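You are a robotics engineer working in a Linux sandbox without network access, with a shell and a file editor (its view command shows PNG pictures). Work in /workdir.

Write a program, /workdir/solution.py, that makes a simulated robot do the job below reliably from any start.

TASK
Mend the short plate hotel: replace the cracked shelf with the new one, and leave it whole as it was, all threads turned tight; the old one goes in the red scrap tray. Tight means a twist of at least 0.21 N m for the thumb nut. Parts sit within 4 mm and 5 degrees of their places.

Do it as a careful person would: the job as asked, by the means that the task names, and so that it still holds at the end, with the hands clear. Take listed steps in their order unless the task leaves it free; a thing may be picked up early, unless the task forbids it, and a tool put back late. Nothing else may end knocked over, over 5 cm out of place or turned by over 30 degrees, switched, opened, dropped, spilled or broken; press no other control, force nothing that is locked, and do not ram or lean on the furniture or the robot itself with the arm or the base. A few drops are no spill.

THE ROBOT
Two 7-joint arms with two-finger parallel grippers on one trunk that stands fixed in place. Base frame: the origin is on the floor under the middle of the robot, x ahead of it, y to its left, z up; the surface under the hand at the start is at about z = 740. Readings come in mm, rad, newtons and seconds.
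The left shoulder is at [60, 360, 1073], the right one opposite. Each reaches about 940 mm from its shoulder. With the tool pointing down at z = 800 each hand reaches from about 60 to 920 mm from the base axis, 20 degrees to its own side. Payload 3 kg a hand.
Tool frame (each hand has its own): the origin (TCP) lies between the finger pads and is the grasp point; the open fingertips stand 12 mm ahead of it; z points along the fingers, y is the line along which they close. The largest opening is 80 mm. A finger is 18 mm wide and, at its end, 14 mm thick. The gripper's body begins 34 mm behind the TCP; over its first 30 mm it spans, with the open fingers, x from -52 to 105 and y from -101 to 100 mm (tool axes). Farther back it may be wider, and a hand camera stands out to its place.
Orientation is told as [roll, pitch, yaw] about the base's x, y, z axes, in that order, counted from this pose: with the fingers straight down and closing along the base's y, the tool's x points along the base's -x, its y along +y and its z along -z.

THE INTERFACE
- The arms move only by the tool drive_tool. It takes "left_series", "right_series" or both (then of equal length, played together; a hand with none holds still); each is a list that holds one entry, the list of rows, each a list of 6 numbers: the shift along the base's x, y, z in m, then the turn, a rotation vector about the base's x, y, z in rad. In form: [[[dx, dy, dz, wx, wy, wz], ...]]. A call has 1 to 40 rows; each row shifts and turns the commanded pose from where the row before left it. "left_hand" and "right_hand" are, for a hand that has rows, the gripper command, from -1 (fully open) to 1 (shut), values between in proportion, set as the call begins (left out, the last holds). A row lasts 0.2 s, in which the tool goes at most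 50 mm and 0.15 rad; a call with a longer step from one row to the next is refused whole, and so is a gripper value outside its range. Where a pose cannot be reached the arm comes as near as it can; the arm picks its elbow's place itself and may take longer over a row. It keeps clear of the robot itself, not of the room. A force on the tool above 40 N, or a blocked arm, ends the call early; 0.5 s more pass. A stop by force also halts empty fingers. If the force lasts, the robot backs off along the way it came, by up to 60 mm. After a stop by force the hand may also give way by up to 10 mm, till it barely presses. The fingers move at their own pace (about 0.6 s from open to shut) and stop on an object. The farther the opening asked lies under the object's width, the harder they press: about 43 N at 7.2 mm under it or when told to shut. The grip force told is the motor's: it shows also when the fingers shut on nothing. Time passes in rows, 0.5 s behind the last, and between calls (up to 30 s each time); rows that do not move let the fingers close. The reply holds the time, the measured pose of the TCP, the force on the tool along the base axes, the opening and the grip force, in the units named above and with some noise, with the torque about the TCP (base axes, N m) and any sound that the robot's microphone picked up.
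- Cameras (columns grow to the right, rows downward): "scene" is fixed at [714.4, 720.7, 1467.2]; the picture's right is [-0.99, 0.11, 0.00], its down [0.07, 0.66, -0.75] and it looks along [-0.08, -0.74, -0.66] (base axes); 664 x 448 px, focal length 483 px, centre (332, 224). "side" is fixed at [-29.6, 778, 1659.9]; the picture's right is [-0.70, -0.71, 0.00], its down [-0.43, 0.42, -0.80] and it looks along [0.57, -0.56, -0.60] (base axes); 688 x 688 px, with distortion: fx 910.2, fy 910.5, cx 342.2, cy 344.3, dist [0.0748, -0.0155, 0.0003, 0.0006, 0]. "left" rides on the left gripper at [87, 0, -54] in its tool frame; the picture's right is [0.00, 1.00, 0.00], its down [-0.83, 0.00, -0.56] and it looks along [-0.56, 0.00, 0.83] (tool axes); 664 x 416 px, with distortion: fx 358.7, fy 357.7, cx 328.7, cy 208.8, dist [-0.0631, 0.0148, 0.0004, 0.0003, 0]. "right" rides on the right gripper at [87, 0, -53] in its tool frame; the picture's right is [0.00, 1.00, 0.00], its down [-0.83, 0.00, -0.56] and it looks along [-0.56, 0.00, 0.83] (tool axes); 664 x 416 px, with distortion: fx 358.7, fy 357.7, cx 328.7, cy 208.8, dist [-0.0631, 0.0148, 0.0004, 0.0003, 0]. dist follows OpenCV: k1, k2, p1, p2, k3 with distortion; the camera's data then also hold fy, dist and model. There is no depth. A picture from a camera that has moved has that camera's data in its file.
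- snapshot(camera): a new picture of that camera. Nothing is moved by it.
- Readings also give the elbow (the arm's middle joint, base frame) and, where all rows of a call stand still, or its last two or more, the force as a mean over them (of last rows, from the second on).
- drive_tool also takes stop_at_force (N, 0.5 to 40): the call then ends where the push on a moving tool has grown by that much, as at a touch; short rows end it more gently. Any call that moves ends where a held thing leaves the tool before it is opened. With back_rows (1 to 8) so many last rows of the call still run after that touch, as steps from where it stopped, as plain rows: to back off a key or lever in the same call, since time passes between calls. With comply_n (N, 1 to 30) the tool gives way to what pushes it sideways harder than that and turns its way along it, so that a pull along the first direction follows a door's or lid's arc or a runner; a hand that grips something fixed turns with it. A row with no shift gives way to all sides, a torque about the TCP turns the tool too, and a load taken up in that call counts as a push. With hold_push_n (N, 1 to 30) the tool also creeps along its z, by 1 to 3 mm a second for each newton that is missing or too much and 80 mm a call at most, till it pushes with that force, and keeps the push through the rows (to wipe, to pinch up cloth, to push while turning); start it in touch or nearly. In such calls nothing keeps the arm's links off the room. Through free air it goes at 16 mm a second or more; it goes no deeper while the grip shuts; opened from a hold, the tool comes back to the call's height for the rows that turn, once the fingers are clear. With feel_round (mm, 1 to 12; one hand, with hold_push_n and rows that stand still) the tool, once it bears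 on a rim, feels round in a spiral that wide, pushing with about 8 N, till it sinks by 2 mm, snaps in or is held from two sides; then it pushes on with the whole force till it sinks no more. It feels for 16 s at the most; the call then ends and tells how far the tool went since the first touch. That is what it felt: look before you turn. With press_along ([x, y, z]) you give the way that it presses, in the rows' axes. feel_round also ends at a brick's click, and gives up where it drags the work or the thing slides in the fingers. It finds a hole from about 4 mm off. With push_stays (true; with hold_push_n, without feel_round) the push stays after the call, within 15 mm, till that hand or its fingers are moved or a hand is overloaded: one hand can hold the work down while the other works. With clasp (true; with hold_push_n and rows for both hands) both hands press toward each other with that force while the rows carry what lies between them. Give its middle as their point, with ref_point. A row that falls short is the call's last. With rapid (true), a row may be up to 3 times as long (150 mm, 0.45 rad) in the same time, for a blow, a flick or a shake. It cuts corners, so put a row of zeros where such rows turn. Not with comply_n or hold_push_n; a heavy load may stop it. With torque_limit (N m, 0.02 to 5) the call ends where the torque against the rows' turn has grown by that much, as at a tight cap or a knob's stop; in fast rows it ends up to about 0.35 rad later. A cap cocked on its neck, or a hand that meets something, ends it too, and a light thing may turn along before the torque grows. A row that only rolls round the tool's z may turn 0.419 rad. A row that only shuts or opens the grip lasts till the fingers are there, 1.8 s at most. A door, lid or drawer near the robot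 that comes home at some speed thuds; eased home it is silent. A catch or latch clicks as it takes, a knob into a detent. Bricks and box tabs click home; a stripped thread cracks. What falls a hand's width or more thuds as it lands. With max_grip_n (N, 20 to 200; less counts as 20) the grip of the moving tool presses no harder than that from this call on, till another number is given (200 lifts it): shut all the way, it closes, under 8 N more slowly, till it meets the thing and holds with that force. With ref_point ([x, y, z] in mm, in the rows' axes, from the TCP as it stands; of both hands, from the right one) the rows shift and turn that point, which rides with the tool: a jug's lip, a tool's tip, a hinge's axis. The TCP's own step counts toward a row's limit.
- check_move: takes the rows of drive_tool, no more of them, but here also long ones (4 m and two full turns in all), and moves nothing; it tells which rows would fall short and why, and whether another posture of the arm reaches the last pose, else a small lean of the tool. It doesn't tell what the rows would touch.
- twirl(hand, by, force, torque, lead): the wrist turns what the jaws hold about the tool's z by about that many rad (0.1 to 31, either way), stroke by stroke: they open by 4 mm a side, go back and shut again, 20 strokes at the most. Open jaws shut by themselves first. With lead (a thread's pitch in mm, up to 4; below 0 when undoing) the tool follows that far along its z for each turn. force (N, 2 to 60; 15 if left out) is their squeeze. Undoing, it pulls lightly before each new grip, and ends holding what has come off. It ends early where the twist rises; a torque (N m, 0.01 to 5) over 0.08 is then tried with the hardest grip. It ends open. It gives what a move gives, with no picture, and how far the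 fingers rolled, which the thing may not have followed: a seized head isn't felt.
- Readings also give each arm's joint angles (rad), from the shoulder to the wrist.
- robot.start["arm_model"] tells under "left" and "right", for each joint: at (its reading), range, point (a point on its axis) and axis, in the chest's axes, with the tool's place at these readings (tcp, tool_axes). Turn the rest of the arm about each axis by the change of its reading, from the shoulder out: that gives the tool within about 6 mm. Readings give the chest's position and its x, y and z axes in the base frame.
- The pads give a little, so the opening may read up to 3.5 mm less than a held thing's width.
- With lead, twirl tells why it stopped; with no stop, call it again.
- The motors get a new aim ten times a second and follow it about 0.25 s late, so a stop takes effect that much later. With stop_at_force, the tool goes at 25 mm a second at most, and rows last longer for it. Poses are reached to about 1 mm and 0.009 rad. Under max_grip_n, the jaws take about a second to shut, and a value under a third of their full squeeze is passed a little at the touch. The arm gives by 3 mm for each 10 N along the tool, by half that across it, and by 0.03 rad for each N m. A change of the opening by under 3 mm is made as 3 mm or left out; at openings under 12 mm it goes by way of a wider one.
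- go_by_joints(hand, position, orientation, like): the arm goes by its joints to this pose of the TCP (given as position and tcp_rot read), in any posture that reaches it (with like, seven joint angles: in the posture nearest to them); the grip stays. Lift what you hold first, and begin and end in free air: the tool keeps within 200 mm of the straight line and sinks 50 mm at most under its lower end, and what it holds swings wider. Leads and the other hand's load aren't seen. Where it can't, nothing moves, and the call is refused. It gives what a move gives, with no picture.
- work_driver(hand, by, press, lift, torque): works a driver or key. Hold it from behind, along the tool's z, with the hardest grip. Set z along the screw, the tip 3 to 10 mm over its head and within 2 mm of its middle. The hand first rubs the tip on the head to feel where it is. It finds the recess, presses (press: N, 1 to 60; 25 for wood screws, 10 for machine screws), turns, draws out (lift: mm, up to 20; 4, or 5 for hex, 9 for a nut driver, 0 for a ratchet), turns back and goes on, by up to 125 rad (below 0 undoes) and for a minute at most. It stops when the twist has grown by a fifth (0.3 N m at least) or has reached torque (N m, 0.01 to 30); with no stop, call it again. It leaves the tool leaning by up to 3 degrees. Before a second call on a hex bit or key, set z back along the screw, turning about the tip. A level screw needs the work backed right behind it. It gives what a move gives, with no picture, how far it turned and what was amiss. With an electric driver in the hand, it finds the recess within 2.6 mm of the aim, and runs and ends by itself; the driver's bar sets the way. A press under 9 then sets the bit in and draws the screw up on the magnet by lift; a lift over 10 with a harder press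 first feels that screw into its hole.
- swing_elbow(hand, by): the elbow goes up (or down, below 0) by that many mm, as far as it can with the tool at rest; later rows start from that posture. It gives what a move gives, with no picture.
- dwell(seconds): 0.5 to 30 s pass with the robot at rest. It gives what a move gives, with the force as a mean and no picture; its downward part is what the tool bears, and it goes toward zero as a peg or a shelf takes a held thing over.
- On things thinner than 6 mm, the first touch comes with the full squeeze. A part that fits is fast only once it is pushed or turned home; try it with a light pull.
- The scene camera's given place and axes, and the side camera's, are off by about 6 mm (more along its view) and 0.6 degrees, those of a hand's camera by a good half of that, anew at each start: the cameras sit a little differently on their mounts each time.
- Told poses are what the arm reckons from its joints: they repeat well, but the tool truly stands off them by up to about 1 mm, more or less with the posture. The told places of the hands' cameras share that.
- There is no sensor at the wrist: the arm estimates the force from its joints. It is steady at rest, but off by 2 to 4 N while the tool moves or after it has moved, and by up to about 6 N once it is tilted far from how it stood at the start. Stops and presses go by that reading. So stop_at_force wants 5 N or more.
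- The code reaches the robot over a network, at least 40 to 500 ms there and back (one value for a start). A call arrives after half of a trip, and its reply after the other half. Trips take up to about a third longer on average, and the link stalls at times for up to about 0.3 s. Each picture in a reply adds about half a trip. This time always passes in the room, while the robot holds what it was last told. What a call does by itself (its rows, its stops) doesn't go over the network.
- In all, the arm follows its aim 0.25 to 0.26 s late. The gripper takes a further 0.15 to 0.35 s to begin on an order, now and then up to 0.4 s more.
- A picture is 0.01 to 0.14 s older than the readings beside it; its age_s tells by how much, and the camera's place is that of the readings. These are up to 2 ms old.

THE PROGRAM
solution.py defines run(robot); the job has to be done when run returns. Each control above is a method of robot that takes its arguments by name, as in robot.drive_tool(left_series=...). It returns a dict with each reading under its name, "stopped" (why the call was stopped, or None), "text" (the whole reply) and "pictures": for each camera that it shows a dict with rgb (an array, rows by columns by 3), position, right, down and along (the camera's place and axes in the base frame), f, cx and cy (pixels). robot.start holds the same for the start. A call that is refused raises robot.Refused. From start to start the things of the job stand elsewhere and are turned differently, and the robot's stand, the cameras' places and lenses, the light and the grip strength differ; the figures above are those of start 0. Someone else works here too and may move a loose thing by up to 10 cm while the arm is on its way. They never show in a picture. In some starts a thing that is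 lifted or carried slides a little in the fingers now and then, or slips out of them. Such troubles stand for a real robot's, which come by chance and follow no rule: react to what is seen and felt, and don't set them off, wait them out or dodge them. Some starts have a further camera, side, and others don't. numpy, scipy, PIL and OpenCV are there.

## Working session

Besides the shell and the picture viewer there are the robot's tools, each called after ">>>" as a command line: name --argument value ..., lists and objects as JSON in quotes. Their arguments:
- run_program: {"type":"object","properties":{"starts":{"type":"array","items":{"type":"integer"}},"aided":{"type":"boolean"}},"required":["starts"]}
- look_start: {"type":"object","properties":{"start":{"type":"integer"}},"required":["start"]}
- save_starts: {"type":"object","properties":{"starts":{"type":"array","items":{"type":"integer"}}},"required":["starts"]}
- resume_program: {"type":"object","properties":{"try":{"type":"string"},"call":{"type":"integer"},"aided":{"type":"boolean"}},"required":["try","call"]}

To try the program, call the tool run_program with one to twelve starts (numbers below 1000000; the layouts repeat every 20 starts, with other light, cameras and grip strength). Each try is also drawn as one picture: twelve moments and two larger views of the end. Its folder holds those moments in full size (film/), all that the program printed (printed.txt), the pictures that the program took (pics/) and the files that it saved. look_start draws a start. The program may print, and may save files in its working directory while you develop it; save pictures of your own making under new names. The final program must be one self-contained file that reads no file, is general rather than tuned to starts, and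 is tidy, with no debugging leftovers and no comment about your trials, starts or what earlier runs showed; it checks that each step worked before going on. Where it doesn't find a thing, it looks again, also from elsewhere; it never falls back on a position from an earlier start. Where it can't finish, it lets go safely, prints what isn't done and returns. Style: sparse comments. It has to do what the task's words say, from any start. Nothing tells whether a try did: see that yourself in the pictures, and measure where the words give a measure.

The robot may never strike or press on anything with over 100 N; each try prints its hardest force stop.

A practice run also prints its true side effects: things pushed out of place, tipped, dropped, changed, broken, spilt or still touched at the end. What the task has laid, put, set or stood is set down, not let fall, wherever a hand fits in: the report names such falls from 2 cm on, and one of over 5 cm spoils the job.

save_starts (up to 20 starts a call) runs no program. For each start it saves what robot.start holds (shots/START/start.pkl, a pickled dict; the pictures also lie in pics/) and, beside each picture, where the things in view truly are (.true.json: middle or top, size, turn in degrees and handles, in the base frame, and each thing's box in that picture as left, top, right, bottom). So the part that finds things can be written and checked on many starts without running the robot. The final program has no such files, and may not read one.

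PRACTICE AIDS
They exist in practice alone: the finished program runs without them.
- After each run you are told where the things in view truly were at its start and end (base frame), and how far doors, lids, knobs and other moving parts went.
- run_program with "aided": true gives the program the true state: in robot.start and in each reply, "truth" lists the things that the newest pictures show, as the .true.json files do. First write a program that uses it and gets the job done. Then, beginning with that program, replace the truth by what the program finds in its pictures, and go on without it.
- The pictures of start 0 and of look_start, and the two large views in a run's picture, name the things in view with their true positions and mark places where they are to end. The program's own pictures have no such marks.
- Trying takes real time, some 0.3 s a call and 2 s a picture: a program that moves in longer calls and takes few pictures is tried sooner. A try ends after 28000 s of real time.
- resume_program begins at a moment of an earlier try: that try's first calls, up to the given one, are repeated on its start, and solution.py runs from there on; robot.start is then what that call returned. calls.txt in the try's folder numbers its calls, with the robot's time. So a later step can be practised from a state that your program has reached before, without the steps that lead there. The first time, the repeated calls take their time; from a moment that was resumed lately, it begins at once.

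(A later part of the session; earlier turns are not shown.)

```bash
cd /workdir && sed -n 520,1010p job.py
```

```text
            part.pose = at_height(self.hotel, z)

    def find_hotel(self):
        """Finds the hotel, and from three close views of it how the right hand's camera truly sits."""
        arm = self.right
        self.set_hotel(self.search_hotel())
        self.make_way(arm)
        rough, share = find_hotel(arm.survey(self.hotel[:3, 3] + (60, 0, 0)))
        if share < 0.42 or abs(rough[2, 3] - TOP_SHELF_Z) > 20:
            raise Trouble("the hotel is not where it seemed to be")
        sightings = []
        for tool in (hand_pose((0, 0, 100), ALONG[0]), hand_pose((0, 0, 100), -0.1),
                     hand_pose((-35, 0, 85), math.pi, FULL_LEAN)):
            arm.glide(levelled(rough, TOP_SHELF_Z) @ tool)
            view = arm.look()
            pose, share = fit(view, hotel_shape, rough, np.array([7, 7, 6, 0.015, 0.015, 0.02]), 6000)
            if share < 0.42:
                raise Trouble("the top shelf doesn't show clearly")
            sightings.append((view.told, inverse(view.pose) @ pose))
        mount, pose, misfit = calibrate(sightings)
        if misfit > 6 or abs(pose[2, 3] - TOP_SHELF_Z) > 6:
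            raise Trouble("the views of the hotel don't agree")
        arm.mount = mount
        self.set_hotel(pose)
        self.find_tray()

    def find_tray(self):
        self.make_way(self.right)
        for along, out in ((-200, -20), (-200, 90), (-120, 0), (-280, 0)):
            tray = find_tray(self.right.survey(self.place(along, out, 0)[:3, 3]))
            if tray is not None:
                turned = abs(wrap(heading_of(tray) - heading_of(self.hotel))) > math.pi / 2
                self.tray = tray @ flat((0, 0, 0), math.pi * turned)
                return
        raise Trouble("the scrap tray is not to be seen")

    def sight(self, arm, part, guess):
        """The part's pose in a close view, None if it isn't there. A level guess gives the height."""
        view, level = arm.look(), tilt_of(guess) < 0.01
        for spread, tries in ((NEAR, 2500), (NEAR * (3, 3, 1, 1, 1, 3), 12000)):
            pose, share = part.match(view, guess, spread * np.r_[1, 1, np.full(3, 1 if level else 2.5), 1], tries)
            if share > 0.5 and not level:
                return pose
            if share > 0.5 and abs(pose[2, 3] - guess[2, 3]) < 12 and tilt_of(pose) < 0.09:
                return levelled(pose, guess[2, 3])
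        return None

    def resting(self, pose):
        """The pose, laid exactly on the table, the tray's floor or the hotel's base if it is that near."""
        low, high = BASE_PLATE
        in_tray = (np.abs(apply(inverse(self.tray), pose[:3, 3])[:2]) < np.divide(TRAY_SIZE, 2)).all()
        on_base = (low[:2] < self.by_hotel(pose)).all() and (self.by_hotel(pose) < high[:2]).all()
        floor = TABLE_Z + TRAY_FLOOR * in_tray + high[2] * on_base
        return levelled(pose, floor) if tilt_of(pose) < 0.05 and pose[2, 3] < floor + 11 else pose

    def may_hold_nut(self, pose):
        """The leaflet shows nuts too, and there are teal things at the far end of the table."""
        along, out = self.by_hotel(pose)
        return along < 470 and (out > LEAFLET_OUT or abs(pose[2, 3] - TABLE_Z) < 6)

    def last_seen(self, part):
        """The middle of where the part was; for the new shelf at first, the table beyond the forks."""
        if part.pose is None:
            return self.place(330, 20, TABLE_Z)
        return part.middle(part.pose)

    def candidates(self, view, part):
        """Lies and poses off the post that may be the part's, nearest first. Like shelves are told apart by place."""
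        near = self.last_seen(part)
        if part is self.nut:
            spots = sorted(map(frame, teal_spots(view, TABLE_Z + 12)), key=lambda pose: distance(pose, near))
            return [(UPRIGHT, spot) for spot in spots]
        rival = {self.top: self.new, self.new: self.top}.get(part)
        levels = [TABLE_Z] + [MIDDLE_SHELF_Z - 10] * int(self.over_hotel(part))
        found = []
        for lie, pose in itertools.chain(*(find_shelves(view, near[:3, 3], z) for z in levels)):
            middle = part.middle(pose)
            stacked = np.linalg.norm(self.by_hotel(pose)) < 14
            away = distance(middle, near)
            taken = rival and not self.on_post(rival) and distance(middle, self.last_seen(rival)) < away / 2
            if is_yellowed(view, lie, pose) == (part is self.cracked) and not stacked and not taken:
                found.append((away, lie, pose))
        return [(lie, pose) for _, lie, pose in sorted(found, key=itemgetter(0))]

    def find_on_post(self, part):
        """A shelf that was let go over the post may be seated, stuck higher up, or perched with its fork hanging."""
        self.make_way(self.right)
        self.right.travel(self.place(0, 0, CRUISE_Z + 20) @ hand_pose((0, 0, 0), ALONG[0]), opening=80)
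        seat = TOP_SHELF_Z if part is self.top else MIDDLE_SHELF_Z
        view = self.right.look()
        found = [part.match(view, at_height(self.hotel, z), NEAR) for z in np.arange(seat, STUD_TOP_Z, 9)]
        for z in np.arange(seat, STUD_TOP_Z + 10, 14):
            hang = rot([0, math.asin((z - seat + HUB_H - RIM_H) / FORK_X1), 0])
            found.append(part.match(view, at_height(self.hotel, z) @ frame(rotation=hang), PERCHED, 30000, 12))
        pose, share = max(found, key=itemgetter(1))
        if share < 0.5 or pose[2, 3] < seat - 15:
            return False
        part.lie = UPRIGHT
        part.pose = pose if tilt_of(pose) > 0.06 else levelled(pose, seat if pose[2, 3] < seat + 5 else pose[2, 3])
        return True

    def find_near(self, part, hint):
        arm = self.left if self.by_hotel(hint)[0] > 180 else self.right
        self.make_way(arm)
        if part.is_shelf:
            found = self.candidates(arm.survey(hint[:3, 3]), part)
        else:
            views = [arm.survey(hint[:3, 3] + offset, CRUISE_Z) for offset in ((0, -45, 0), (90, 45, 0))]
            found = [(lie, pose) for lie, pose in find_nuts(*views) if self.may_hold_nut(pose)]
        if found:
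            part.lie, part.pose = found[0][0], self.resting(found[0][1])
        return bool(found)

    def find(self, part):
        """Looks where the part was, then ever farther off, above all where the other cameras see its like."""
        near = self.last_seen(part)

        def hints():
            yield near
            likes = [part.middle(pose) for view in self.fixed_views() for _, pose in self.candidates(view, part)[:2]]
            grid = [self.place(along, out, TABLE_Z) for along in (0, -230, 230, 420) for out in (200, 0)]
            ranked = [(distance(pose, near) * weight, pose) for poses, weight in ((likes, 0.6), (grid, 1))
                      for pose in poses if np.abs(self.by_hotel(pose) - (30, 50)).max() < 470]
            yield from (pose for _, pose in sorted(ranked, key=itemgetter(0)))

        by_post = part.is_shelf and self.over_hotel(part)
        if not (by_post and self.find_on_post(part) or any(self.find_near(part, hint) for hint in hints())):
            raise Trouble(f"the {part.name} is not to be seen")
        if distance(self.last_seen(part), near) > 15:
            part.failed.clear()

    def measure_load(self, arm):
        """Looks how the part sits in the fingers, where it may have slid."""
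        part = arm.load
        if not part.shows_in_hand:
            return part.pose
        view, tool = arm.look(), shifted(arm.pose, part.bias)
        pose, share = part.match(view, tool @ part.held, IN_HAND)
        if share < 0.5:
            guesses = [tool @ frame((0, 0, down), rot([0, turn, 0])) @ part.held
                       for down in (0, 6, 12) for turn in np.arange(-0.5, 0.55, 0.1)]
            slid = max((part.match(view, guess, IN_HAND, 800) for guess in guesses), key=itemgetter(1))
            pose, share = slid if slid[1] > max(share + 0.1, 0.5) else (pose, share)
        if share < 0.35:
            raise Trouble(f"the {part.name} doesn't show in the fingers")
        part.held = inverse(tool) @ pose
        part.pose = arm.pose @ part.held
        return part.pose

    # ------------------------------------------------------------ planning

    def aim(self, arm, part, grip, goal):
        """The round nut may be put down at any heading: the hand takes the one it has room for."""
        if part is not self.nut:
            return goal
        if arm is self.left:
            return flat(goal[:3, 3], heading_of(part.pose))
        yaw = HOOKING_YAW if grip.lean < 0 else NUT_GRIP.yaw if grip.lean == 0 and part.lie == UPRIGHT else TIPPING_YAW
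        return goal @ flat((0, 0, 0), yaw - grip.yaw)

    def best_grip(self, part, goal):
        """The arm and grip that leave the wrist and the hand room at both ends; None if there is none."""
        boxes, best = self.obstacles(part), (math.inf, None)
        choices = sorted(part.grips, key=lambda grip: grip.cost)
        for grip, arm in itertools.product(choices, (self.right, self.left)):
            ends = [part.pose @ grip.tool, self.aim(arm, part, grip, goal) @ grip.tool]
            wrist = min(min(1.9 - angle, angle + 3.3) for angle in map(arm.wrist_angle, ends))
            cost = (grip.cost + 2 * max(1 - wrist / 0.4, 0) + 2 * part.failed.count((arm, grip.yaw, grip.lean)) +
                    8 * (arm is self.left and part is self.nut))
            if wrist < 0 or cost > best[0] or not all(self.serves(arm, tool) for tool in ends):
                continue
            points = sweep(ends, (grip.opening, grip.width + 10))
            gap = clearance(points, boxes)
            beyond = max(LEAFLET_OUT - apply(inverse(self.hotel), points)[:, 1].min(), 0)
            cost += 3 * max(1 - gap / 10, 0) + beyond / 60
            if gap > 2.5 and points[:, 2].min() > TABLE_Z + 0.3 and cost < best[0] and arm.can_follow(ends):
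                best = cost, (arm, grip)
        return best[1]

    def routes(self, start, goal, z, top):
        """Ways from above the start to above the goal, by a lane at that height. The post is passed at the top."""
        first, last = (levelled(pose, max(z, top if pose[2, 3] > CARRY_Z - 15 else pose[2, 3] + 20))
                       for pose in (start, goal))
        (a0, o0), (a1, o1) = self.by_hotel(first), self.by_hotel(last)
        yield [first, at_height(last, first[2, 3]), last]
        for lane, d0, d1 in itertools.product((o0, o1, 120, 150, 185, 220), (0, -70, 70), (0, -70, 45)):
            enter, leave = self.place(a0 + d0, lane, z)[:3, 3], self.place(a1 + d1, lane, z)[:3, 3]
            enter, turned, leave = frame(enter, first[:3, :3]), frame(enter, last[:3, :3]), frame(leave, last[:3, :3])
            way = [at_height(enter, first[2, 3]), enter, turned, leave, at_height(leave, last[2, 3])]
            yield [first, *way, last]
            if abs(wrap(heading_of(first) - heading_of(last))) > 0.2:
                yield [first, *way[:2], *way[3:], last]

    def route(self, arm, start, goal):
        """The clear way for the load that is short, low and mostly over bare table."""
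        part = arm.load
        boxes, tool, load = self.obstacles(part), inverse(part.held), skin(part.bulk, 14)
        body = np.vstack([hand_skin(part.grip.width), apply(part.held, load)])
        shadow = load[load[:, 2] == 0]

        def cost(route):
            total = 0.0
            for p, q in zip(route, route[1:]):
                middle = levelled(between(p, q, step=math.inf, turn=math.inf)[0], TABLE_Z + 4)
                middle[:2, 3] = (p + q)[:2, 3] / 2
                over = clearance(apply(middle, shadow), boxes) < 10
                total += distance(p, q) * (1 + over + ((p + q)[2, 3] / 2 - TABLE_Z) / 60)
            return total

        lanes, top = ((TABLE_Z + 20, CARRY_Z), OVER_STUD_Z) if part is self.nut else ((CARRY_Z,), OVER_POST_Z)
        for route in sorted((route for z in lanes for route in self.routes(start, goal, z, top)), key=cost):
            poses = arm.way([pose @ tool for pose in route], 20.0)
            ends = [clearance(apply(pose, body), boxes) - 1.5 for pose in (poses[0], poses[-1])]
            if all(self.serves(arm, pose) and clearance(apply(pose, body), boxes) >
                   max(min(14, ends[0] + distance(pose, poses[0]) / 20, ends[1] + distance(pose, poses[-1]) / 20), 2)
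                   for pose in poses[len(poses) // 2:] + poses[:len(poses) // 2]):
                return route
        return [levelled(start, top), levelled(goal, top)]

    # ------------------------------------------------------------ handling

    def take(self, arm, part, grip):
        """Grips the part where a close look shows it. Returns its pose as seen in the fingers."""
        self.make_way(arm)
        part.failed.append((arm, grip.yaw, grip.lean))
        arm.travel(part.pose @ grip.standoff, opening=grip.opening)
        if part.lie == UPRIGHT:
            guess, seen = part.pose, self.sight(arm, part, part.pose)
            part.pose = guess if seen is None else seen
            may_lean = part is self.nut and not self.is_parked(part)
            if seen is None and not may_lean or distance(part.pose, guess) > 15:
                raise Trouble(f"the {part.name} is not where it was")
        pose = part.pose
        arm.move(pose @ grip.standoff)
        if arm.move(pose @ grip.tool, stop_at_force=10) and distance(arm.pose, pose @ grip.tool) > 4:
            arm.move(pose @ grip.standoff)
            raise Trouble(f"the fingers met something on their way to the {part.name}")
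        arm.settle(pose @ grip.tool, 1.2)
        arm.grip(0)
        if abs(arm.width - grip.width) > 3.5:
            arm.release(grip.opening)
            arm.move(pose @ grip.standoff)
            raise Trouble(f"the fingers didn't close on the {part.name}")
        arm.load, part.grip, part.held, part.bias = part, grip, inverse(arm.pose) @ pose, np.zeros(3)
        seen, share = part.match(arm.look(), pose, IN_HAND)
        part.shows_in_hand = part.lie == UPRIGHT and grip.yaw != 0 and share > 0.5
        if part.shows_in_hand:
            part.bias, part.pose = UP * (seen - pose)[2, 3], at_height(seen, pose[2, 3])
            part.held = inverse(arm.pose) @ part.pose
        part.failed.clear()
        return part.pose

    def carry(self, arm, goal):
        """Lifts the load and brings it above the goal."""
        part = arm.load
        route = self.route(arm, part.pose, goal)
        lift = route[0][2, 3] - part.pose[2, 3]
        if lift > 1 and arm.shift(UP * (lift if part.pose[2, 3] > CARRY_Z else min(lift, 20)), stop_at_force=20):
            raise Trouble(f"the {part.name} is stuck")
        for pose in route:
            if part.is_shelf and pose is route[-1] and goal[2, 3] > CARRY_Z:
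                self.measure_load(arm)
            tool = pose @ inverse(part.held)
            if np.abs(difference(arm.pose, tool) / ([3] * 3 + [0.05] * 3)).max() > 1:
                arm.glide(tool, step=20.0 if part is self.nut else 30.0)

    def bring(self, arm, goal, opening=None):
        """Carries the load to the goal and lowers it till it is borne."""
        part = arm.load
        goal = self.aim(arm, part, part.grip, goal)
        self.carry(arm, goal)
        if part.lie != UPRIGHT:
            return self.turn_over(arm)
        self.measure_load(arm)
        arm.move(at_height(goal, min(part.pose[2, 3], goal[2, 3] + 35)) @ inverse(part.held), step=30.0)
        for _ in range(3):
            arm.shift(UP * (goal[2, 3] - 10 - part.pose[2, 3]), step=3.0, stop_at_force=6)
            if self.measure_load(arm)[2, 3] < goal[2, 3] + 5:
                return self.leave(arm, goal, opening)
        raise Trouble(f"the {part.name} rests on something")

    def leave(self, arm, goal, opening=None):
        """Opens, backs off and looks where the part lies."""
        part = arm.load
        arm.release(opening or part.grip.opening)
        arm.shift(goal[:3, :3] @ (part.grip.standoff - part.grip.tool)[:3, 3], step=15.0)
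        pose = self.sight(arm, part, goal)
        if pose is None or distance(pose, goal) > 12:
            raise Trouble(f"the {part.name} doesn't lie where it was put")
        part.pose = pose

    def tip_nut(self, arm):
        """Leans the hand back, so that the nut will settle a quarter turn nearer to upright."""
        position, yaw = arm.pose[:3, 3], heading_of(self.hotel) + TIPPING_YAW
        for turns in ((yaw_of(arm.pose), 0), (yaw, 0), (yaw, FULL_LEAN)):
            arm.glide(hand_pose(position, *turns))

    def swing_shelf(self, arm):
        """Swings the fork under the hub onto its tips. About them the shelf comes down, pivoting in the fingers."""
        tips = levelled(arm.load.pose, TABLE_Z + 2)
        for lean in (TURNING.lean, -1.1):
            arm.move(tips @ hand_pose(UP * (FORK_X1 + 25), math.pi, lean))
        for turn, lean in np.linspace((0.3, -1.1), (1.45, 0), 8):
            arm.move(tips @ hand_pose(rot([0, turn, 0]) @ UP * FORK_X1, math.pi, lean), step=8.0)
        arm.load.held = inverse(hand_pose(UP * 15))

    def turn_over(self, arm):
        """Sets down a part that was picked up on its side or head, nearer to upright where the grip allows."""
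        part, grip = arm.load, arm.load.grip
        if grip is TURNING:
            self.swing_shelf(arm)
        elif part is self.nut and arm is self.right and tips_over(part.lie, grip.yaw, grip.lean):
            self.tip_nut(arm)
        arm.move(at_height(arm.pose, TABLE_Z + 10), step=2.0, stop_at_force=5)
        arm.shift(UP * 1.5)
        arm.release(grip.width + 8)
        arm.grip(grip.width + 25)
        arm.shift(-40 * arm.pose[:3, 2], step=10.0)
        self.find(part)

    def transfer(self, part, goal, opening=None):
        choice = self.best_grip(part, goal)
        if choice is None:
            raise Trouble(f"no hand can get at the {part.name}")
        self.take(choice[0], part, choice[1])
        self.bring(choice[0], goal, opening)

    def fetch(self, part):
        """Takes the part to the open ground before the hotel, where both hands have room."""
        spot = part.spot
        if part.is_shelf and part.lie != UPRIGHT:
            self.transfer(part, self.choose_spot(part, FOR_TURNING) @ BEFORE_TURNING)
        else:
            self.transfer(part, self.choose_spot(part, BY_HOTEL))
        part.spot = spot

    def relocate(self, part, goal, opening=None):
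        if self.best_grip(part, goal) is None:
            self.fetch(part)
        self.transfer(part, goal, opening)

    def set_upright(self, part):
        for _ in range(5):
            if part.lie != UPRIGHT:
                self.fetch(part)
        if part.lie != UPRIGHT:
            raise Trouble(f"the {part.name} won't stand upright")

    def park(self, part):
        """Sees to it that the part lies level, right way up and where the right hand gets at it."""
        self.set_upright(part)
        if not self.is_parked(part):
            self.relocate(part, self.choose_spot(part))

    def unstack(self, part, grip):
        spot = self.choose_spot(part)
        self.seats.setdefault(grip, self.take(self.right, part, grip))
        self.bring(self.right, spot)

    # ------------------------------------------------------------ steps

    def over_stud(self, nut_z):
        return at_height(self.hotel, nut_z) @ NUT_GRIP.tool

    def remove_nut(self):
        arm, nut = self.right, self.nut
        if not self.on_post(nut):
            return self.park(nut)
        spot, tool = self.choose_spot(nut), self.over_stud(max(nut.pose[2, 3], NUT_SEAT_Z) - 1)
        arm.travel(shifted(tool, UP * 45), opening=NUT_GRIP.opening)
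        if arm.move(tool, stop_at_force=10) and distance(arm.pose, tool) > 4:
            raise Trouble("the fingers met something on their way to the thumb nut")
        arm.settle(tool)
        for _ in range(4):
            arm.twirl(-31, force=25)
            if abs(arm.width - NUT_GRIP.width) < 3:
                break
        else:
            raise Trouble("the thumb nut doesn't come off")
        arm.grip(0)
        arm.load, nut.grip, nut.held, nut.shows_in_hand = nut, NUT_GRIP, inverse(shifted(NUT_GRIP.tool, UP * 2)), True
        if arm.move(at_height(arm.pose, OVER_STUD_Z + 17), stop_at_force=12):
            arm.release(NUT_GRIP.opening)
            raise Trouble("the thumb nut is still on its thread")
        arm.glide(self.over_stud(OVER_STUD_Z + 2))
        self.bring(arm, spot)

    def remove_top(self):
        if self.on_post(self.top):
            self.unstack(self.top, LENGTHWISE)
        self.park(self.top)

    def scrap(self):
        if self.on_post(self.cracked):
            self.unstack(self.cracked, LEANING)
        if not is_yellowed(self.right.look(), self.cracked.lie, self.cracked.pose):
            self.find(self.cracked)
        self.set_upright(self.cracked)
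        self.find_tray()
        self.relocate(self.cracked, self.tray @ frame((8, 0, 0) - SHELF_MIDDLE), opening=46)

    def check_scrap(self):
        self.find_tray()
        self.find(self.cracked)
        if not self.is_scrapped():
            self.scrap()

    def fit_shelf(self, part, grip, z):
        arm = self.right
        if not self.on_post(part):
            self.park(part)
        elif part.pose[2, 3] == z:
            return
        self.take(arm, part, grip)
        seat = levelled(self.seats.get(grip, self.hotel), z)
        self.carry(arm, seat)
        for height in (OVER_STUD_Z, STUD_TOP_Z + 4):
            if tilt_of(self.measure_load(arm)) > 0.1:
                raise Trouble(f"the {part.name} hangs askew in the fingers")
            arm.settle(at_height(seat, height) @ inverse(part.held))
        for _ in range(4):
            arm.shift(UP * (z - 5 - part.pose[2, 3]), step=4.0, stop_at_force=10)
            if part.pose[2, 3] < z + 3 or self.measure_load(arm)[2, 3] < z + 3:
                return self.leave(arm, seat)
            arm.drive([STILL] * 3, may_stop=True, hold_push_n=10, feel_round=4, press_along=[0, 0, -1])
        raise Trouble(f"the {part.name} doesn't slide down the post")

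    def refit_nut(self):
        nut = self.nut
        if not self.on_post(nut):
            self.park(nut)
        if not self.on_post(nut) or nut.pose[2, 3] > NUT_START_Z + 3.5:
            self.start_nut()
        self.tighten()

    def start_nut(self):
        arm, nut = self.right, self.nut
        nut.pose = flat(nut.pose[:3, 3], heading_of(self.hotel))
        self.take(arm, nut, NUT_GRIP)
        start = at_height(self.hotel, NUT_START_Z)
        self.carry(arm, start)
        if tilt_of(self.measure_load(arm)) > 0.1:
            raise Trouble("the thumb nut sits askew in the fingers")
        arm.settle(self.over_stud(OVER_STUD_Z - 4))
        arm.shift(UP * -24, step=1.5, stop_at_force=5)
        arm.drive([STILL] * 3, may_stop=True, hold_push_n=6, feel_round=6)
        if self.measure_load(arm)[2, 3] > NUT_START_Z + 3:
            raise Trouble("the thumb nut doesn't find its stud")
        arm.release(48)
        nut.pose = start

    def held_twist(self):
        """Turns the nut on a little with a firm grip. The twist counts from the higher of two idle readings."""
        arm = self.right
        if arm.wrist_angle(arm.pose) > 1.0 or arm.angles[6] > 1.0:
            arm.glide(at_height(self.over_stud(0), arm.pose[2, 3]) @ flat((0, 0, 0), -0.6))
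        idle = arm.read("moment")[2]
        arm.grip(0)
        arm.move(arm.pose @ flat((0, 0, 0), 0.45), may_stop=True)
        loaded = arm.read("moment")[2]
        arm.grip(48)
        return loaded - max(idle, arm.read("moment")[2])

    def tighten(self):
        arm, length = self.right, THREAD_LENGTH / PITCH * math.tau
        turned = length * np.clip((NUT_START_Z - self.nut.pose[2, 3]) / THREAD_LENGTH, 0, 0.8)
        arm.travel(self.over_stud(NUT_START_Z - 1), opening=48)
        twist = 0.0
        for _ in range(16):
            z = NUT_SEAT_Z + max(1 - turned / length, 0) * THREAD_LENGTH
            arm.settle(frame(self.over_stud(z - 1)[:3, 3], arm.pose[:3, :3]), 1.0)
            stopped = True
            if twist < 0.08:
                stopped, rolled = arm.twirl(float(np.clip(length + 2 - turned, 3, 31)), force=20, torque=0.3)
                turned += rolled
            if stopped or turned > length:
                twist = self.held_twist()
            if twist > TIGHT or turned > 2 * length:
                break
        arm.move(at_height(arm.pose, NUT_SEAT_Z + 60), opening=NUT_GRIP.opening)
        if twist <= TIGHT:
            raise Trouble("the thumb nut doesn't get tight")
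        arm.glide(self.over_stud(NUT_SEAT_Z + 45))
        self.nut.pose = at_height(self.hotel, NUT_SEAT_Z)
        if self.sight(arm, self.nut, self.nut.pose) is None:
            raise Trouble("the thumb nut is not on its seat")
        print(f"The thumb nut withstands {twist:.2f} N m.")


def run(robot):
    Job(robot).run()
```

```bash
cd /workdir && cat vis.py
```

```text
"""Mends the short plate hotel: nut off, top shelf aside, cracked shelf to scrap, new shelf on, all back."""
import functools
import itertools
import math
from operator import itemgetter

import cv2
import numpy as np
from scipy.optimize import least_squares
from scipy.spatial.transform import Rotation

# Lengths are in mm. Whichever way up a shelf lies, its frame is under the middle of its hub, x toward the fork.
TABLE_Z = 740.0
HUB, HUB_H = 18.0, 35.0
HOLE_X, HOLE_Y = 10.25, 7.25
NECK_H = 14.0
FORK_X0, FORK_X1, FORK_Y = 46.0, 186.0, 51.0
RIM, RIM_H = 5.0, 13.0
LIP_X, LIP_Y = FORK_X1 - RIM, FORK_Y - RIM
BAR_X, GAP_Y, FLOOR_H = 66.0, 24.0, 8.0
SHELF_MIDDLE = np.array([84.0, 0.0, 0.0])
NUT_R, NUT_H, NUT_BORE, COLLAR_R, COLLAR_H = 15.8, 19.0, 4.1, 10.5, 5.0
KNOB_HALF = (NUT_H - COLLAR_H) / 2
TOP_SHELF_Z = TABLE_Z + 20.0 + 3 * HUB_H
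NUT_SEAT_Z = TOP_SHELF_Z + HUB_H
STUD_TOP_Z, THREAD_LENGTH = NUT_SEAT_Z + 14.5, 7.5
PITCH = 1.25
TRAY_SIZE, TRAY_H, TRAY_FLOOR = (250.0, 150.0), 30.0, 4.0
UP = np.array([0.0, 0.0, 1.0])
PALE, TEAL = 0, 1
UPRIGHT, ON_SIDE, ON_HEAD = range(3)


# ---------------------------------------------------------------- geometry

def rot(vector):
    return Rotation.from_rotvec(vector).as_matrix()


def rotvec(matrix):
    return Rotation.from_matrix(matrix).as_rotvec()


def frame(position=(0, 0, 0), rotation=np.eye(3)):
    pose = np.eye(4)
    pose[:3, :3], pose[:3, 3] = rotation, position
    return pose


def flat(position, heading=0.0):
    return frame(position, rot(UP * heading))


def inverse(pose):
    return np.linalg.inv(pose)


def apply(pose, points):
    return np.asarray(points, float) @ pose[:3, :3].T + pose[:3, 3]


def nudge(pose, step):
    return pose @ frame(step[:3], rot(step[3:]))


def shifted(pose, offset):
    return frame(offset) @ pose


def difference(pose, other):
    relative = inverse(pose) @ other
    return np.r_[relative[:3, 3], rotvec(relative[:3, :3])]


def heading_of(pose):
    return math.atan2(pose[1, 0], pose[0, 0])


def tilt_of(pose):
    return math.acos(np.clip(pose[2, 2], -1, 1))


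def levelled(pose, z):
    return flat((pose[0, 3], pose[1, 3], z), heading_of(pose))


def wrap(angle):
    return (angle + math.pi) % math.tau - math.pi


def at_height(pose, z):
    return frame((pose[0, 3], pose[1, 3], z), pose[:3, :3])


def distance(pose, other):
    return np.linalg.norm(pose[:3, 3] - other[:3, 3])


def patch(low, high, spacing=6.0):
    xs, ys = (np.linspace(a, b, int((b - a) / spacing) + 2) for a, b in zip(low, high))
    return np.array([(x, y, 0.0) for x in xs for y in ys])


def skin(boxes, spacing):
    """Points all over the faces of the boxes, each (low corner, high corner)."""
    points = []
    for low, high in boxes:
        grid = np.array(list(itertools.product(*(np.linspace(a, b, int((b - a) / spacing) + 2)
                                                 for a, b in zip(low, high)))))
        points.append(grid[(np.isclose(grid, low) | np.isclose(grid, high)).any(1)])
    return np.vstack(points)


def clearance(points, boxes):
    """How near the points come to the boxes, each (pose, low corner, high corner)."""
    least = math.inf
    for pose, low, high in boxes:
        local = apply(inverse(pose), points)
        least = min(least, np.square(local - np.clip(local, low, high)).sum(1).min())
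    return math.sqrt(least)


def hidden(eye, points, boxes):
    """Which points the boxes hide from the eye."""
    blocked = np.zeros(len(points), bool)
    for pose, low, high in boxes:
        back = inverse(pose)
        local = apply(back, points)
        rays = apply(back, eye) - local
        rays[np.abs(rays) < 1e-9] = 1e-9
        a, b = (np.add(low, 0.05) - local) / rays, (np.add(high, -0.05) - local) / rays
        enter, leave = np.minimum(a, b).max(1), np.maximum(a, b).min(1)
        blocked |= (enter < leave) & (leave > 0) & (enter < 1)
    return blocked


# ---------------------------------------------------------------- pictures

def sample(image, pixels):
    grid = pixels.reshape(len(pixels), -1, 2).astype(np.float32)
    values = cv2.remap(image, grid[..., 0], grid[..., 1], cv2.INTER_LINEAR, borderMode=cv2.BORDER_REPLICATE)
    return values.reshape(pixels.shape[:-1] + image.shape[2:])


def blur(image, sigma):
    return cv2.GaussianBlur(image, (0, 0), sigma)


class View:
    """A picture with its camera. Colours are kept as log ratios, which shading hardly changes."""

    def __init__(self, picture, mount=np.eye(4), boxes=()):
        self.rgb = np.asarray(picture["rgb"])
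        self.size = np.array(self.rgb.shape[1::-1])
        self.focal = np.array([picture["f"], picture.get("fy", picture["f"])])
        self.centre = np.array([picture["cx"], picture["cy"]]) - 0.5
        self.dist = np.array(picture.get("dist", np.zeros(5)), float)
        axes = np.array([picture["right"], picture["down"], picture["along"]], float).T
        self.told = frame(picture["position"], rot(rotvec(axes)))
        self.pose = self.told @ mount
        self.boxes = list(boxes)
        red, green, blue = cv2.split(np.log(blur(self.rgb.astype(np.float32), 0.7) + 10))
        self.light = (red + green + blue) / 3
        self.warm = red - blue
        self.teal = (green + blue) / 2 - red
        self.features = np.dstack([self.light + 0.5 * self.warm, self.teal])

    @property
    def eye(self):
        return self.pose[:3, 3]

    def project(self, points):
        local = (points - self.eye) @ self.pose[:3, :3]
        depth = np.maximum(local[..., 2], 1e-3)
        x, y = np.clip(local[..., 0] / depth, -3, 3), np.clip(local[..., 1] / depth, -3, 3)
        k1, k2, p1, p2, k3 = self.dist
        r2 = np.minimum(x * x + y * y, 1.6)
        gain = 1 + r2 * (k1 + r2 * (k2 + r2 * k3))
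        u = x * gain + 2 * p1 * x * y + p2 * (r2 + 2 * x * x)
        v = y * gain + p1 * (r2 + 2 * y * y) + 2 * p2 * x * y
        return np.stack([u, v], -1) * self.focal + self.centre

    def on_level(self, pixels, z):
        plain = (np.asarray(pixels, float).reshape(-1, 1, 2) - self.centre) / self.focal
        plain = cv2.undistortPoints(plain, np.eye(3), self.dist).reshape(-1, 2)
        rays = np.c_[plain, np.ones(len(plain))] @ self.pose[:3, :3].T
        return self.eye + rays * ((z - self.eye[2]) / np.minimum(rays[:, 2], -0.05))[:, None]

    def shows(self, points, boxes=(), margin=3):
        pixels = self.project(points)
        inside = ((pixels > margin) & (pixels < self.size - 1 - margin)).all(-1)
        return inside & ~hidden(self.eye, points, self.boxes + list(boxes))

    def blobs(self, mask, least):
        mask = cv2.morphologyEx(mask.astype(np.uint8), cv2.MORPH_OPEN, np.ones((3, 3), np.uint8))
        contours = cv2.findContours(mask, cv2.RETR_EXTERNAL, cv2.CHAIN_APPROX_NONE)[0]
        hulls = [cv2.convexHull(c).reshape(-1, 2) for c in contours if cv2.contourArea(c) >= least]
        return sorted(hulls, key=cv2.contourArea, reverse=True)


class Plan:
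    """A view's picture laid out on a level plane around a point."""
    CELL = 2.0

    def __init__(self, view, z, around, half=400):
        self.corner = np.array(around[:2], float) - half
        steps = np.arange(0, 2 * half, self.CELL)
        x, y = np.meshgrid(self.corner[0] + steps, self.corner[1] + steps)
        self.points = np.dstack([x, y, np.full_like(x, z)])
        self.pixels = view.project(self.points)
        self.seen = view.shows(self.points.reshape(-1, 3)).reshape(x.shape)

    def cells(self, points):
        return (points[..., :2] - self.corner) / self.CELL


# ---------------------------------------------------------------- fitting known shapes to edges

def outline(chains):
    """Edge points along chains of corners, each chain with its height and spacing."""
    rows = []
    for z, spacing, corners in chains:
        for a, b in zip(corners, corners[1:]):
            a, b = np.array([*a, z]), np.array([*b, z])
            length = np.linalg.norm(b - a)
            way = (b - a) / length
            for s in np.linspace(1.5, length - 1.5, int((length - 3) / spacing) + 1):
                rows.append([*(a + way * s), *np.cross(way, UP), PALE])
    return np.array(rows)


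# A shape gives rows of (point, direction across the edge toward its weaker side, feature) and its solid boxes.
HOLE = HUB_H, 1.5, [(HOLE_X, HOLE_Y), (HOLE_X, -HOLE_Y), (-HOLE_X, -HOLE_Y), (-HOLE_X, HOLE_Y), (HOLE_X, HOLE_Y)]
SHELF_EDGES = outline([
    (HUB_H, 2.0, [(HUB, HUB), (-HUB, HUB), (-HUB, -HUB), (HUB, -HUB), (HUB, HUB)]),
    HOLE,
    (FLOOR_H, 4.0, [(LIP_X, -GAP_Y), (BAR_X, -GAP_Y), (BAR_X, GAP_Y), (LIP_X, GAP_Y)]),
    (RIM_H, 6.0, [(LIP_X, -GAP_Y), (LIP_X, -LIP_Y), (FORK_X0 + RIM, -LIP_Y), (FORK_X0 + RIM, LIP_Y),
                  (LIP_X, LIP_Y), (LIP_X, GAP_Y)]),
    (RIM_H, 3.5, [(FORK_X1, GAP_Y), (FORK_X1, FORK_Y), (FORK_X0, FORK_Y), (FORK_X0, HUB)]),
    (RIM_H, 3.5, [(FORK_X0, -HUB), (FORK_X0, -FORK_Y), (FORK_X1, -FORK_Y), (FORK_X1, -GAP_Y)]),
    (NECK_H, 3.0, [(FORK_X0, HUB), (HUB, HUB)]),
    (NECK_H, 3.0, [(HUB, -HUB), (FORK_X0, -HUB)]),
])
UNDERSIDE_EDGES = outline([
    HOLE,
    (HUB_H, 2.0, [(FORK_X0, FORK_Y), (FORK_X0, HUB), (-HUB, HUB), (-HUB, -HUB), (FORK_X0, -HUB), (FORK_X0, -FORK_Y)]),
    (HUB_H, 4.0, [(FORK_X0, -FORK_Y), (FORK_X1, -FORK_Y), (FORK_X1, -GAP_Y), (BAR_X, -GAP_Y), (BAR_X, GAP_Y),
                  (FORK_X1, GAP_Y), (FORK_X1, FORK_Y), (FORK_X0, FORK_Y)]),
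])
SHELF_BOXES = [((-HUB, -HUB, 0), (HUB, HUB, HUB_H)), ((HUB, -HUB, 0), (FORK_X0, HUB, NECK_H)),
               ((FORK_X0, -FORK_Y, 0), (FORK_X0 + RIM, FORK_Y, RIM_H)),
               ((FORK_X0, LIP_Y, 0), (FORK_X1, FORK_Y, RIM_H)),
               ((FORK_X0, -FORK_Y, 0), (FORK_X1, -LIP_Y, RIM_H))]
SHELF_BULK = SHELF_BOXES[:2] + [((FORK_X0, -FORK_Y, 0), (FORK_X1, FORK_Y, RIM_H))]
UPTURNED_BULK = [(low, (*high[:2], HUB_H)) for low, high in SHELF_BULK]
NUT_BULK = [((-NUT_R, -NUT_R, 0), (NUT_R, NUT_R, NUT_H))]


def shelf_shape(eye):
    return SHELF_EDGES, SHELF_BOXES


def hub_shape(eye):
    return SHELF_EDGES[SHELF_EDGES[:, 2] == HUB_H], SHELF_BOXES


def underside_shape(eye):
    return UNDERSIDE_EDGES, []


def nut_shape(eye):
    rows = []
    for i, angle in enumerate(np.linspace(0, math.tau, 60, endpoint=False)):
        out = np.array([math.cos(angle), math.sin(angle), 0.0])
        facing = out @ (eye - out * NUT_R) / np.linalg.norm(eye)
        if facing < 0.02:
            rows.append([*(out * NUT_R + UP * NUT_H), *out, TEAL])
        else:
            rows.append([*(out * NUT_R + UP * COLLAR_H), *out, TEAL])
            if facing > 0.15:
                rows.append([*(out * NUT_R + UP * NUT_H), *out, PALE])
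        if i % 3 == 0:
            rows.append([*(out * NUT_BORE + UP * NUT_H), *-out, PALE])
    return np.array(rows), []


def hotel_shape(eye):
    nut = nut_shape(eye - UP * HUB_H)[0]
    nut[:, 2] += HUB_H
    cover = (np.eye(4), (-NUT_R, -NUT_R, HUB_H + COLLAR_H), (NUT_R, NUT_R, HUB_H + NUT_H))
    return np.vstack([SHELF_EDGES[~hidden(eye, SHELF_EDGES[:, :3], [cover])], nut]), SHELF_BOXES


def visible_edges(view, shape, pose):
    edges, boxes = shape(apply(inverse(pose), view.eye))
    edges = edges[view.shows(apply(pose, edges[:, :3]), [(pose, *box) for box in boxes])]
    points, outward = edges[:, :3], edges[:, 3:6]
    pixels = view.project(apply(pose, points))
    along = view.project(apply(pose, points + 0.3 * np.cross(UP, outward))) - pixels
    normals = along[:, ::-1] * (1, -1) / (np.linalg.norm(along, axis=1, keepdims=True) + 1e-9)
    normals *= np.sign(((view.project(apply(pose, points + 0.3 * outward)) - pixels) * normals).sum(1))[:, None]
    return points, pixels, normals, edges[:, 6] == TEAL


def edge_hits(view, pixels, normals, teal, reach):
    """Offset along each normal to the likeliest falling edge, and that edge's weight."""
    offsets = np.arange(-reach - 1.5, reach + 1.6, 0.5)
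    aside = (normals[:, ::-1] * (1, -1))[:, None, None] * np.array([-2, 0, 2])[:, None]
    grid = pixels[:, None, None] + normals[:, None, None] * offsets[:, None, None] + aside
    values = sample(view.features, grid).mean(2)
    profile = np.where(teal[:, None], values[..., TEAL], values[..., PALE])
    fall = profile[:, :-4] - profile[:, 4:]
    before, middle, after, offsets = fall[:, :-2], fall[:, 1:-1], fall[:, 2:], offsets[3:-3]
    merit = np.sqrt(np.maximum(middle, 0)) * np.exp(-0.5 * (offsets / reach) ** 2)
    merit *= (middle >= before) & (middle > after)
    best = np.arange(len(merit)), merit.argmax(1)
    a, b, c = before[best], middle[best], after[best]
    offset = offsets[best[1]] + np.clip(0.25 * (a - c) / np.minimum(a - 2 * b + c, -1e-6), -0.3, 0.3)
    return offset, np.clip((b - 0.015) / 0.04, 0, 1) * (merit[best] > 0)


def refine(view, shape, pose, guess, spread):
    """Pulls the pose onto the edges. Returns it with the share and the number of edge points that match."""
    steps = np.diag([0.05] * 3 + [0.0005] * 3)
    for reach in (5, 4, 3, 2.5, 2, 2):
        points, pixels, normals, teal = visible_edges(view, shape, pose)
        if len(points) < 25:
            return pose, 0.0, 0.0
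        offset, weight = edge_hits(view, pixels, normals, teal, reach)
        slope = np.array([((view.project(apply(nudge(pose, s), points)) - pixels) * normals).sum(1) / s.sum()
                          for s in steps]).T
        prior, drift, step = 1 / np.square(spread), difference(guess, pose), np.zeros(6)
        for scale in (reach, reach / 2, reach / 4):
            robust = weight / (1 + ((offset - slope @ step) / scale) ** 2)
            pull = slope.T @ (robust * offset) - prior * drift
            step = np.linalg.solve(slope.T * robust @ slope + np.diag(prior), pull)
        pose = nudge(pose, step)
    matched = (weight * np.exp(-0.5 * ((offset - slope @ step) / 0.9) ** 2)).sum()
    return pose, matched / len(points), matched


def fit(view, shape, guess, spread, tries=2500, keep=5):
    """The best pose within about the spread (3 shifts, 3 turns, in the thing's axes) and its share of matches."""
    points, _, normals, teal = (part[::2] for part in visible_edges(view, shape, guess))
    if len(points) < 12:
        return guess, 0.0
    steps = np.random.default_rng(0).uniform(-1.5, 1.5, (tries, 6)) * spread
    steps[0] = 0
    soft = blur(view.features, 2.0)

    def contrast(batch):
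        pixels = view.project(apply(guess, points @ rot(batch[:, 3:]).transpose(0, 2, 1) + batch[:, None, :3]))
        fall = sample(soft, pixels - 3 * normals) - sample(soft, pixels + 3 * normals)
        return np.tanh(np.where(teal, fall[..., TEAL], fall[..., PALE]) / 0.12).mean(1)

    score = np.concatenate([contrast(steps[first:first + 200]) for first in range(0, tries, 200)])
    seeds = [0, *np.argsort(-score)[:keep]]
    results = [refine(view, shape, nudge(guess, steps[i]), guess, spread) for i in seeds]
    return max(results, key=lambda result: result[1] * result[2])[:2]


def match_shelf(view, guess, spread, tries=2500, keep=5):
    """The forks' long edges match in many places, so a hub in view has to match too."""
    pose, share = fit(view, shelf_shape, guess, spread, tries, keep)
    if len(visible_edges(view, hub_shape, pose)[0]) > 40:
        share = min(share, 1.3 * refine(view, hub_shape, pose, pose, np.array([0.3] * 3 + [0.004] * 3))[1])
    return pose, share


def match_nut(view, guess, spread, tries=2500):
    return fit(view, nut_shape, guess, spread * (1, 1, 1, 1, 1, 0.01), tries)


def calibrate(sightings):
    """From (told camera pose, thing in the camera's frame): the camera's true seat and the thing's pose."""
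    start = sightings[0][0] @ sightings[0][1]
    hub_top = frame(UP * HUB_H)

    def residuals(x):
        mount, thing = nudge(np.eye(4), x[:6]), nudge(start, x[6:])
        errors = [difference(thing @ hub_top, told @ mount @ seen @ hub_top) / ([0.4] * 3 + [0.005] * 3)
                  for told, seen in sightings]
        return np.concatenate([*errors, x[:6] / ([3.0] * 3 + [0.006] * 3)])

    result = least_squares(residuals, np.zeros(12), x_scale=([1.0] * 3 + [0.01] * 3) * 2, loss="soft_l1")
    return nudge(np.eye(4), result.x[:6]), nudge(start, result.x[6:]), np.abs(result.fun[:-6]).max()


# ---------------------------------------------------------------- finding things

ON_TABLE = np.array([4.0, 4.0, 3.0, 0.01, 0.01, 0.05])
PROPPED = np.array([10.0, 10.0, 12.0, 0.22, 0.14, 0.07])
PERCHED = np.array([12.0, 12.0, 8.0, 0.15, 0.06, 0.25])
UPTURNED = np.array([12.0, 12.0, 4.0, 0.03, 0.03, 0.08])
ON_ITS_TIPS = frame(UP * 2.5, rot([0, math.atan2(HUB_H - RIM_H, FORK_X1 - HUB), 0]))


def teal_mask(view):
    """Glare washes the colour out, so a pale patch is cut at half its own strength."""
    excess = view.teal - np.median(view.teal)
    return excess > np.clip(cv2.dilate(excess, np.ones((15, 15))) / 2, 0.14, 0.3)


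def teal_spots(view, z, leeway=1.6):
    """Places where a teal blob would have the nut's size if its middle stood at that height."""
    spots = []
    for hull in view.blobs(teal_mask(view), 30):
        moments = cv2.moments(hull)
        spot = view.on_level(np.array([moments["m10"], moments["m01"]]) / moments["m00"], z)[0]
        depth = (spot - view.eye) @ view.pose[:3, 2]
        if 1 / leeway < cv2.minEnclosingCircle(hull)[1] * depth / view.focal[0] / NUT_R / 1.1 < leeway:
            spots.append(spot)
    return spots


def nut_likeness(view, seen, middle, axis):
    """How well the teal and the dark bore fit a nut with its knob's middle there and its top along the axis."""
    across = np.linalg.svd(axis[None])[2][1:]
    angles = np.linspace(0, math.tau, 32, endpoint=False)
    ring = np.c_[np.cos(angles), np.sin(angles)] @ across
    facing = (view.eye - middle) @ axis
    solids = [(NUT_R, (-KNOB_HALF, KNOB_HALF), 1)]
    if facing < -KNOB_HALF:
        solids.append((COLLAR_R, (-KNOB_HALF, -KNOB_HALF - COLLAR_H), 0))
    drawn = np.zeros(seen.shape, np.uint8)
    for radius, ends, teal in solids:
        pixels = view.project(np.vstack([middle + ring * radius + axis * end for end in ends]))
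        cv2.fillConvexPoly(drawn, cv2.convexHull(np.rint(pixels * 16).astype(np.int32)), teal, shift=4)
    u, v = np.maximum(view.project(middle).astype(int) - 45, 0)
    drawn, seen = drawn[v:v + 90, u:u + 90] > 0, seen[v:v + 90, u:u + 90]
    face = middle + axis * (KNOB_HALF if facing > 0 else -KNOB_HALF - COLLAR_H)
    bore, around = (sample(view.light, view.project(face + ring * radius)) for radius in (2, 8))
    return (drawn & seen).sum() / max((drawn | seen).sum(), 1) + np.clip(np.median(around) - bore.mean(), 0, 0.8) / 8


def find_nuts(first, second):
    """From two views, the likeliest first: how the nut lies, and a level pose under it with x toward its top."""
    lies = [(UPRIGHT, UP, NUT_H - KNOB_HALF), (ON_HEAD, -UP, KNOB_HALF)]
    lies += [(ON_SIDE, rot(UP * heading) @ (math.cos(rise), 0, math.sin(rise)), NUT_R)
             for heading in np.arange(0, math.tau, 0.1) for rise in (0, 0.73)]
    masks = [teal_mask(first), teal_mask(second)]
    found = []
    for a, b in itertools.product(*(teal_spots(view, TABLE_Z + 60, 2.2) for view in (first, second))):
        rays = np.array([a - first.eye, second.eye - b]).T
        s, t = np.linalg.lstsq(rays, second.eye - first.eye, rcond=None)[0]
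        ends = first.eye + s * rays[:, 0], second.eye - t * rays[:, 1]
        middle = np.mean(ends, 0)
        if np.linalg.norm(ends[0] - ends[1]) > 10 or not TABLE_Z - 5 < middle[2] < STUD_TOP_Z + 25:
            continue
        for lie, axis, height in lies:
            score = np.mean([nut_likeness(*seen, axis) for seen in zip((first, second), masks, ends)])
            found.append((score, lie, flat(middle - UP * height, math.atan2(axis[1], axis[0]))))
    return [(lie, pose) for score, lie, pose in sorted(found, key=itemgetter(0), reverse=True) if score > 0.48]


def find_hotel(view):
    """The top shelf's pose, with the share of matches. The leaflet's drawn nuts have no shelf under them."""
    best = None, 0.0
    soft = blur(view.features[..., PALE], 1.5)
    for spot in teal_spots(view, NUT_SEAT_Z + 12):
        guesses = [flat((spot[0], spot[1], TOP_SHELF_Z), h) for h in np.arange(0, math.tau, 0.04)]
        scores = []
        for guess in guesses:
            _, pixels, normals, _ = visible_edges(view, shelf_shape, guess)
            scores.append(len(pixels) and np.tanh((sample(soft, pixels - 2 * normals) -
                                                   sample(soft, pixels + 2 * normals)) / 0.12).sum())
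        likeliest = guesses[int(np.argmax(scores))]
        found = fit(view, hotel_shape, likeliest, np.array([5, 5, 6, 0.015, 0.015, 0.06]), 1000, 3)
        if found[1] > best[1]:
            best = found
    return best


def find_shelves(view, around, z=TABLE_Z):
    """The lies and poses of the shelves at that height: flat, propped up on something, or upturned."""
    plan = Plan(view, z + 11, around)
    image = blur(sample(view.features[..., PALE], plan.pixels), 1.0)
    slopes = [cv2.Sobel(image, cv2.CV_32F, *order, scale=0.25) for order in ((1, 0), (0, 1))]
    gain = plan.seen / np.sqrt(slopes[0] ** 2 + slopes[1] ** 2 + 0.06 ** 2)
    slopes = [(slope * gain).astype(np.float32) for slope in slopes]
    edges = SHELF_EDGES[SHELF_EDGES[:, 2] < HUB_H]
    score, headings, half = np.zeros_like(image), np.zeros_like(image), 60
    for heading in np.arange(0, math.tau, math.radians(4)):
        turn = rot(UP * heading)
        cells = np.rint((edges[:, :3] - SHELF_MIDDLE) @ turn.T / plan.CELL).astype(int) + half
        total = 0
        for slope, outward in zip(slopes, (edges[:, 3:6] @ turn.T).T):
            kernel = np.zeros((2 * half + 1, 2 * half + 1), np.float32)
            np.add.at(kernel, (cells[:, 1], cells[:, 0]), -outward / len(edges))
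            total = total + cv2.filter2D(slope, -1, kernel, borderType=cv2.BORDER_CONSTANT)
        headings[total > score] = heading
        score = np.maximum(score, total)
    found = []
    for _ in range(6):
        _, peak, _, (column, row) = cv2.minMaxLoc(score)
        if peak < 0.12:
            break
        guess = flat((*plan.points[row, column, :2], z), headings[row, column]) @ frame(-SHELF_MIDDLE)
        lie, (pose, share) = UPRIGHT, match_shelf(view, guess, ON_TABLE, 600, 2)
        if share < 0.7:
            propped = match_shelf(view, shifted(guess, UP * 14), PROPPED, 30000, 12)
            pose, share = propped if propped[1] > share + 0.08 else (pose, share)
        if share < 0.8:
            upturned = fit(view, underside_shape, guess @ ON_ITS_TIPS, UPTURNED, 6000)
            if upturned[1] > max(share + 0.12, 0.75):
                lie, (pose, share) = ON_HEAD, upturned
        cv2.circle(score, (column, row), 40 if share > 0.8 else 15, 0, -1)
        if share > 0.55 and view.shows(apply(pose, SHELF_EDGES[:, :3])).mean() > 0.4:
            found.append((share, pose @ frame(SHELF_MIDDLE), lie, pose))
    return [(lie, pose) for share, middle, lie, pose in found if -25 < pose[2, 3] - z < 50 and
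            not any(better > share and distance(middle, other) < 80 for better, other, _, _ in found)]


def warmth(view, points):
    points = points[view.shows(points)]
    return np.median(sample(view.warm, view.project(points))) if len(points) else np.nan


def is_yellowed(view, lie, pose):
    deck = np.vstack([patch((70, y), (175, y + 12)) for y in (-40, 28)]) + UP * (FLOOR_H if lie == UPRIGHT else HUB_H)
    return warmth(view, apply(pose, deck)) > np.median(view.warm) + 0.24


def find_tray(view):
    """The pose of the tray's floor, x along its length."""
    for hull in view.blobs(-view.teal > np.median(-view.teal) + 0.4, 600)[:2]:
        outlines = [view.on_level(hull, TABLE_Z + h)[:, :2].astype(np.float32) for h in (4, TRAY_H)]
        area, common = cv2.intersectConvexConvex(*map(cv2.convexHull, outlines))
        if area <= 0:
            continue
        middle, sides, angle = cv2.minAreaRect(common)
        if np.abs(np.subtract(sorted(sides, reverse=True), TRAY_SIZE)).max() < 14:
            return flat((*middle, TABLE_Z + TRAY_FLOOR), math.radians(angle + 90 * (sides[0] < sides[1])))
    return None


class Room:
    """How far each place on the table is from anything but bare, seen table."""

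    def __init__(self, view, around, without=()):
        self.plan = plan = Plan(view, TABLE_Z, around, 500)
        soft = blur(view.features, 1.6)
        slope = np.hypot(*(cv2.Sobel(soft, cv2.CV_32F, *order, scale=0.125) for order in ((1, 0), (0, 1)))).max(2)
        tint = np.abs(soft[..., TEAL] - np.median(view.teal))
        bare = (plan.seen & (sample(slope, plan.pixels) < 0.018) & (sample(tint, plan.pixels) < 0.25)).astype(np.uint8)
        for points in without:
            shadow = np.vstack([points, view.on_level(view.project(points + UP * HUB_H), TABLE_Z)])
            hull = cv2.convexHull(np.rint(plan.cells(shadow)).astype(np.int32))
            cv2.fillConvexPoly(bare, hull, 1)
            cv2.polylines(bare, [hull], True, 1, 10)
        _, labels, stats, _ = cv2.connectedComponentsWithStats(1 - bare)
        bare[(stats[:, cv2.CC_STAT_AREA] < 12)[labels]] = 1
        self.free = cv2.distanceTransform(np.pad(bare, 1), cv2.DIST_L2, 5)[1:-1, 1:-1] * plan.CELL

    def clutter(self, points, margin=15.0):
        return float(np.maximum(1 - sample(self.free, self.plan.cells(points)) / margin, 0).mean())
```

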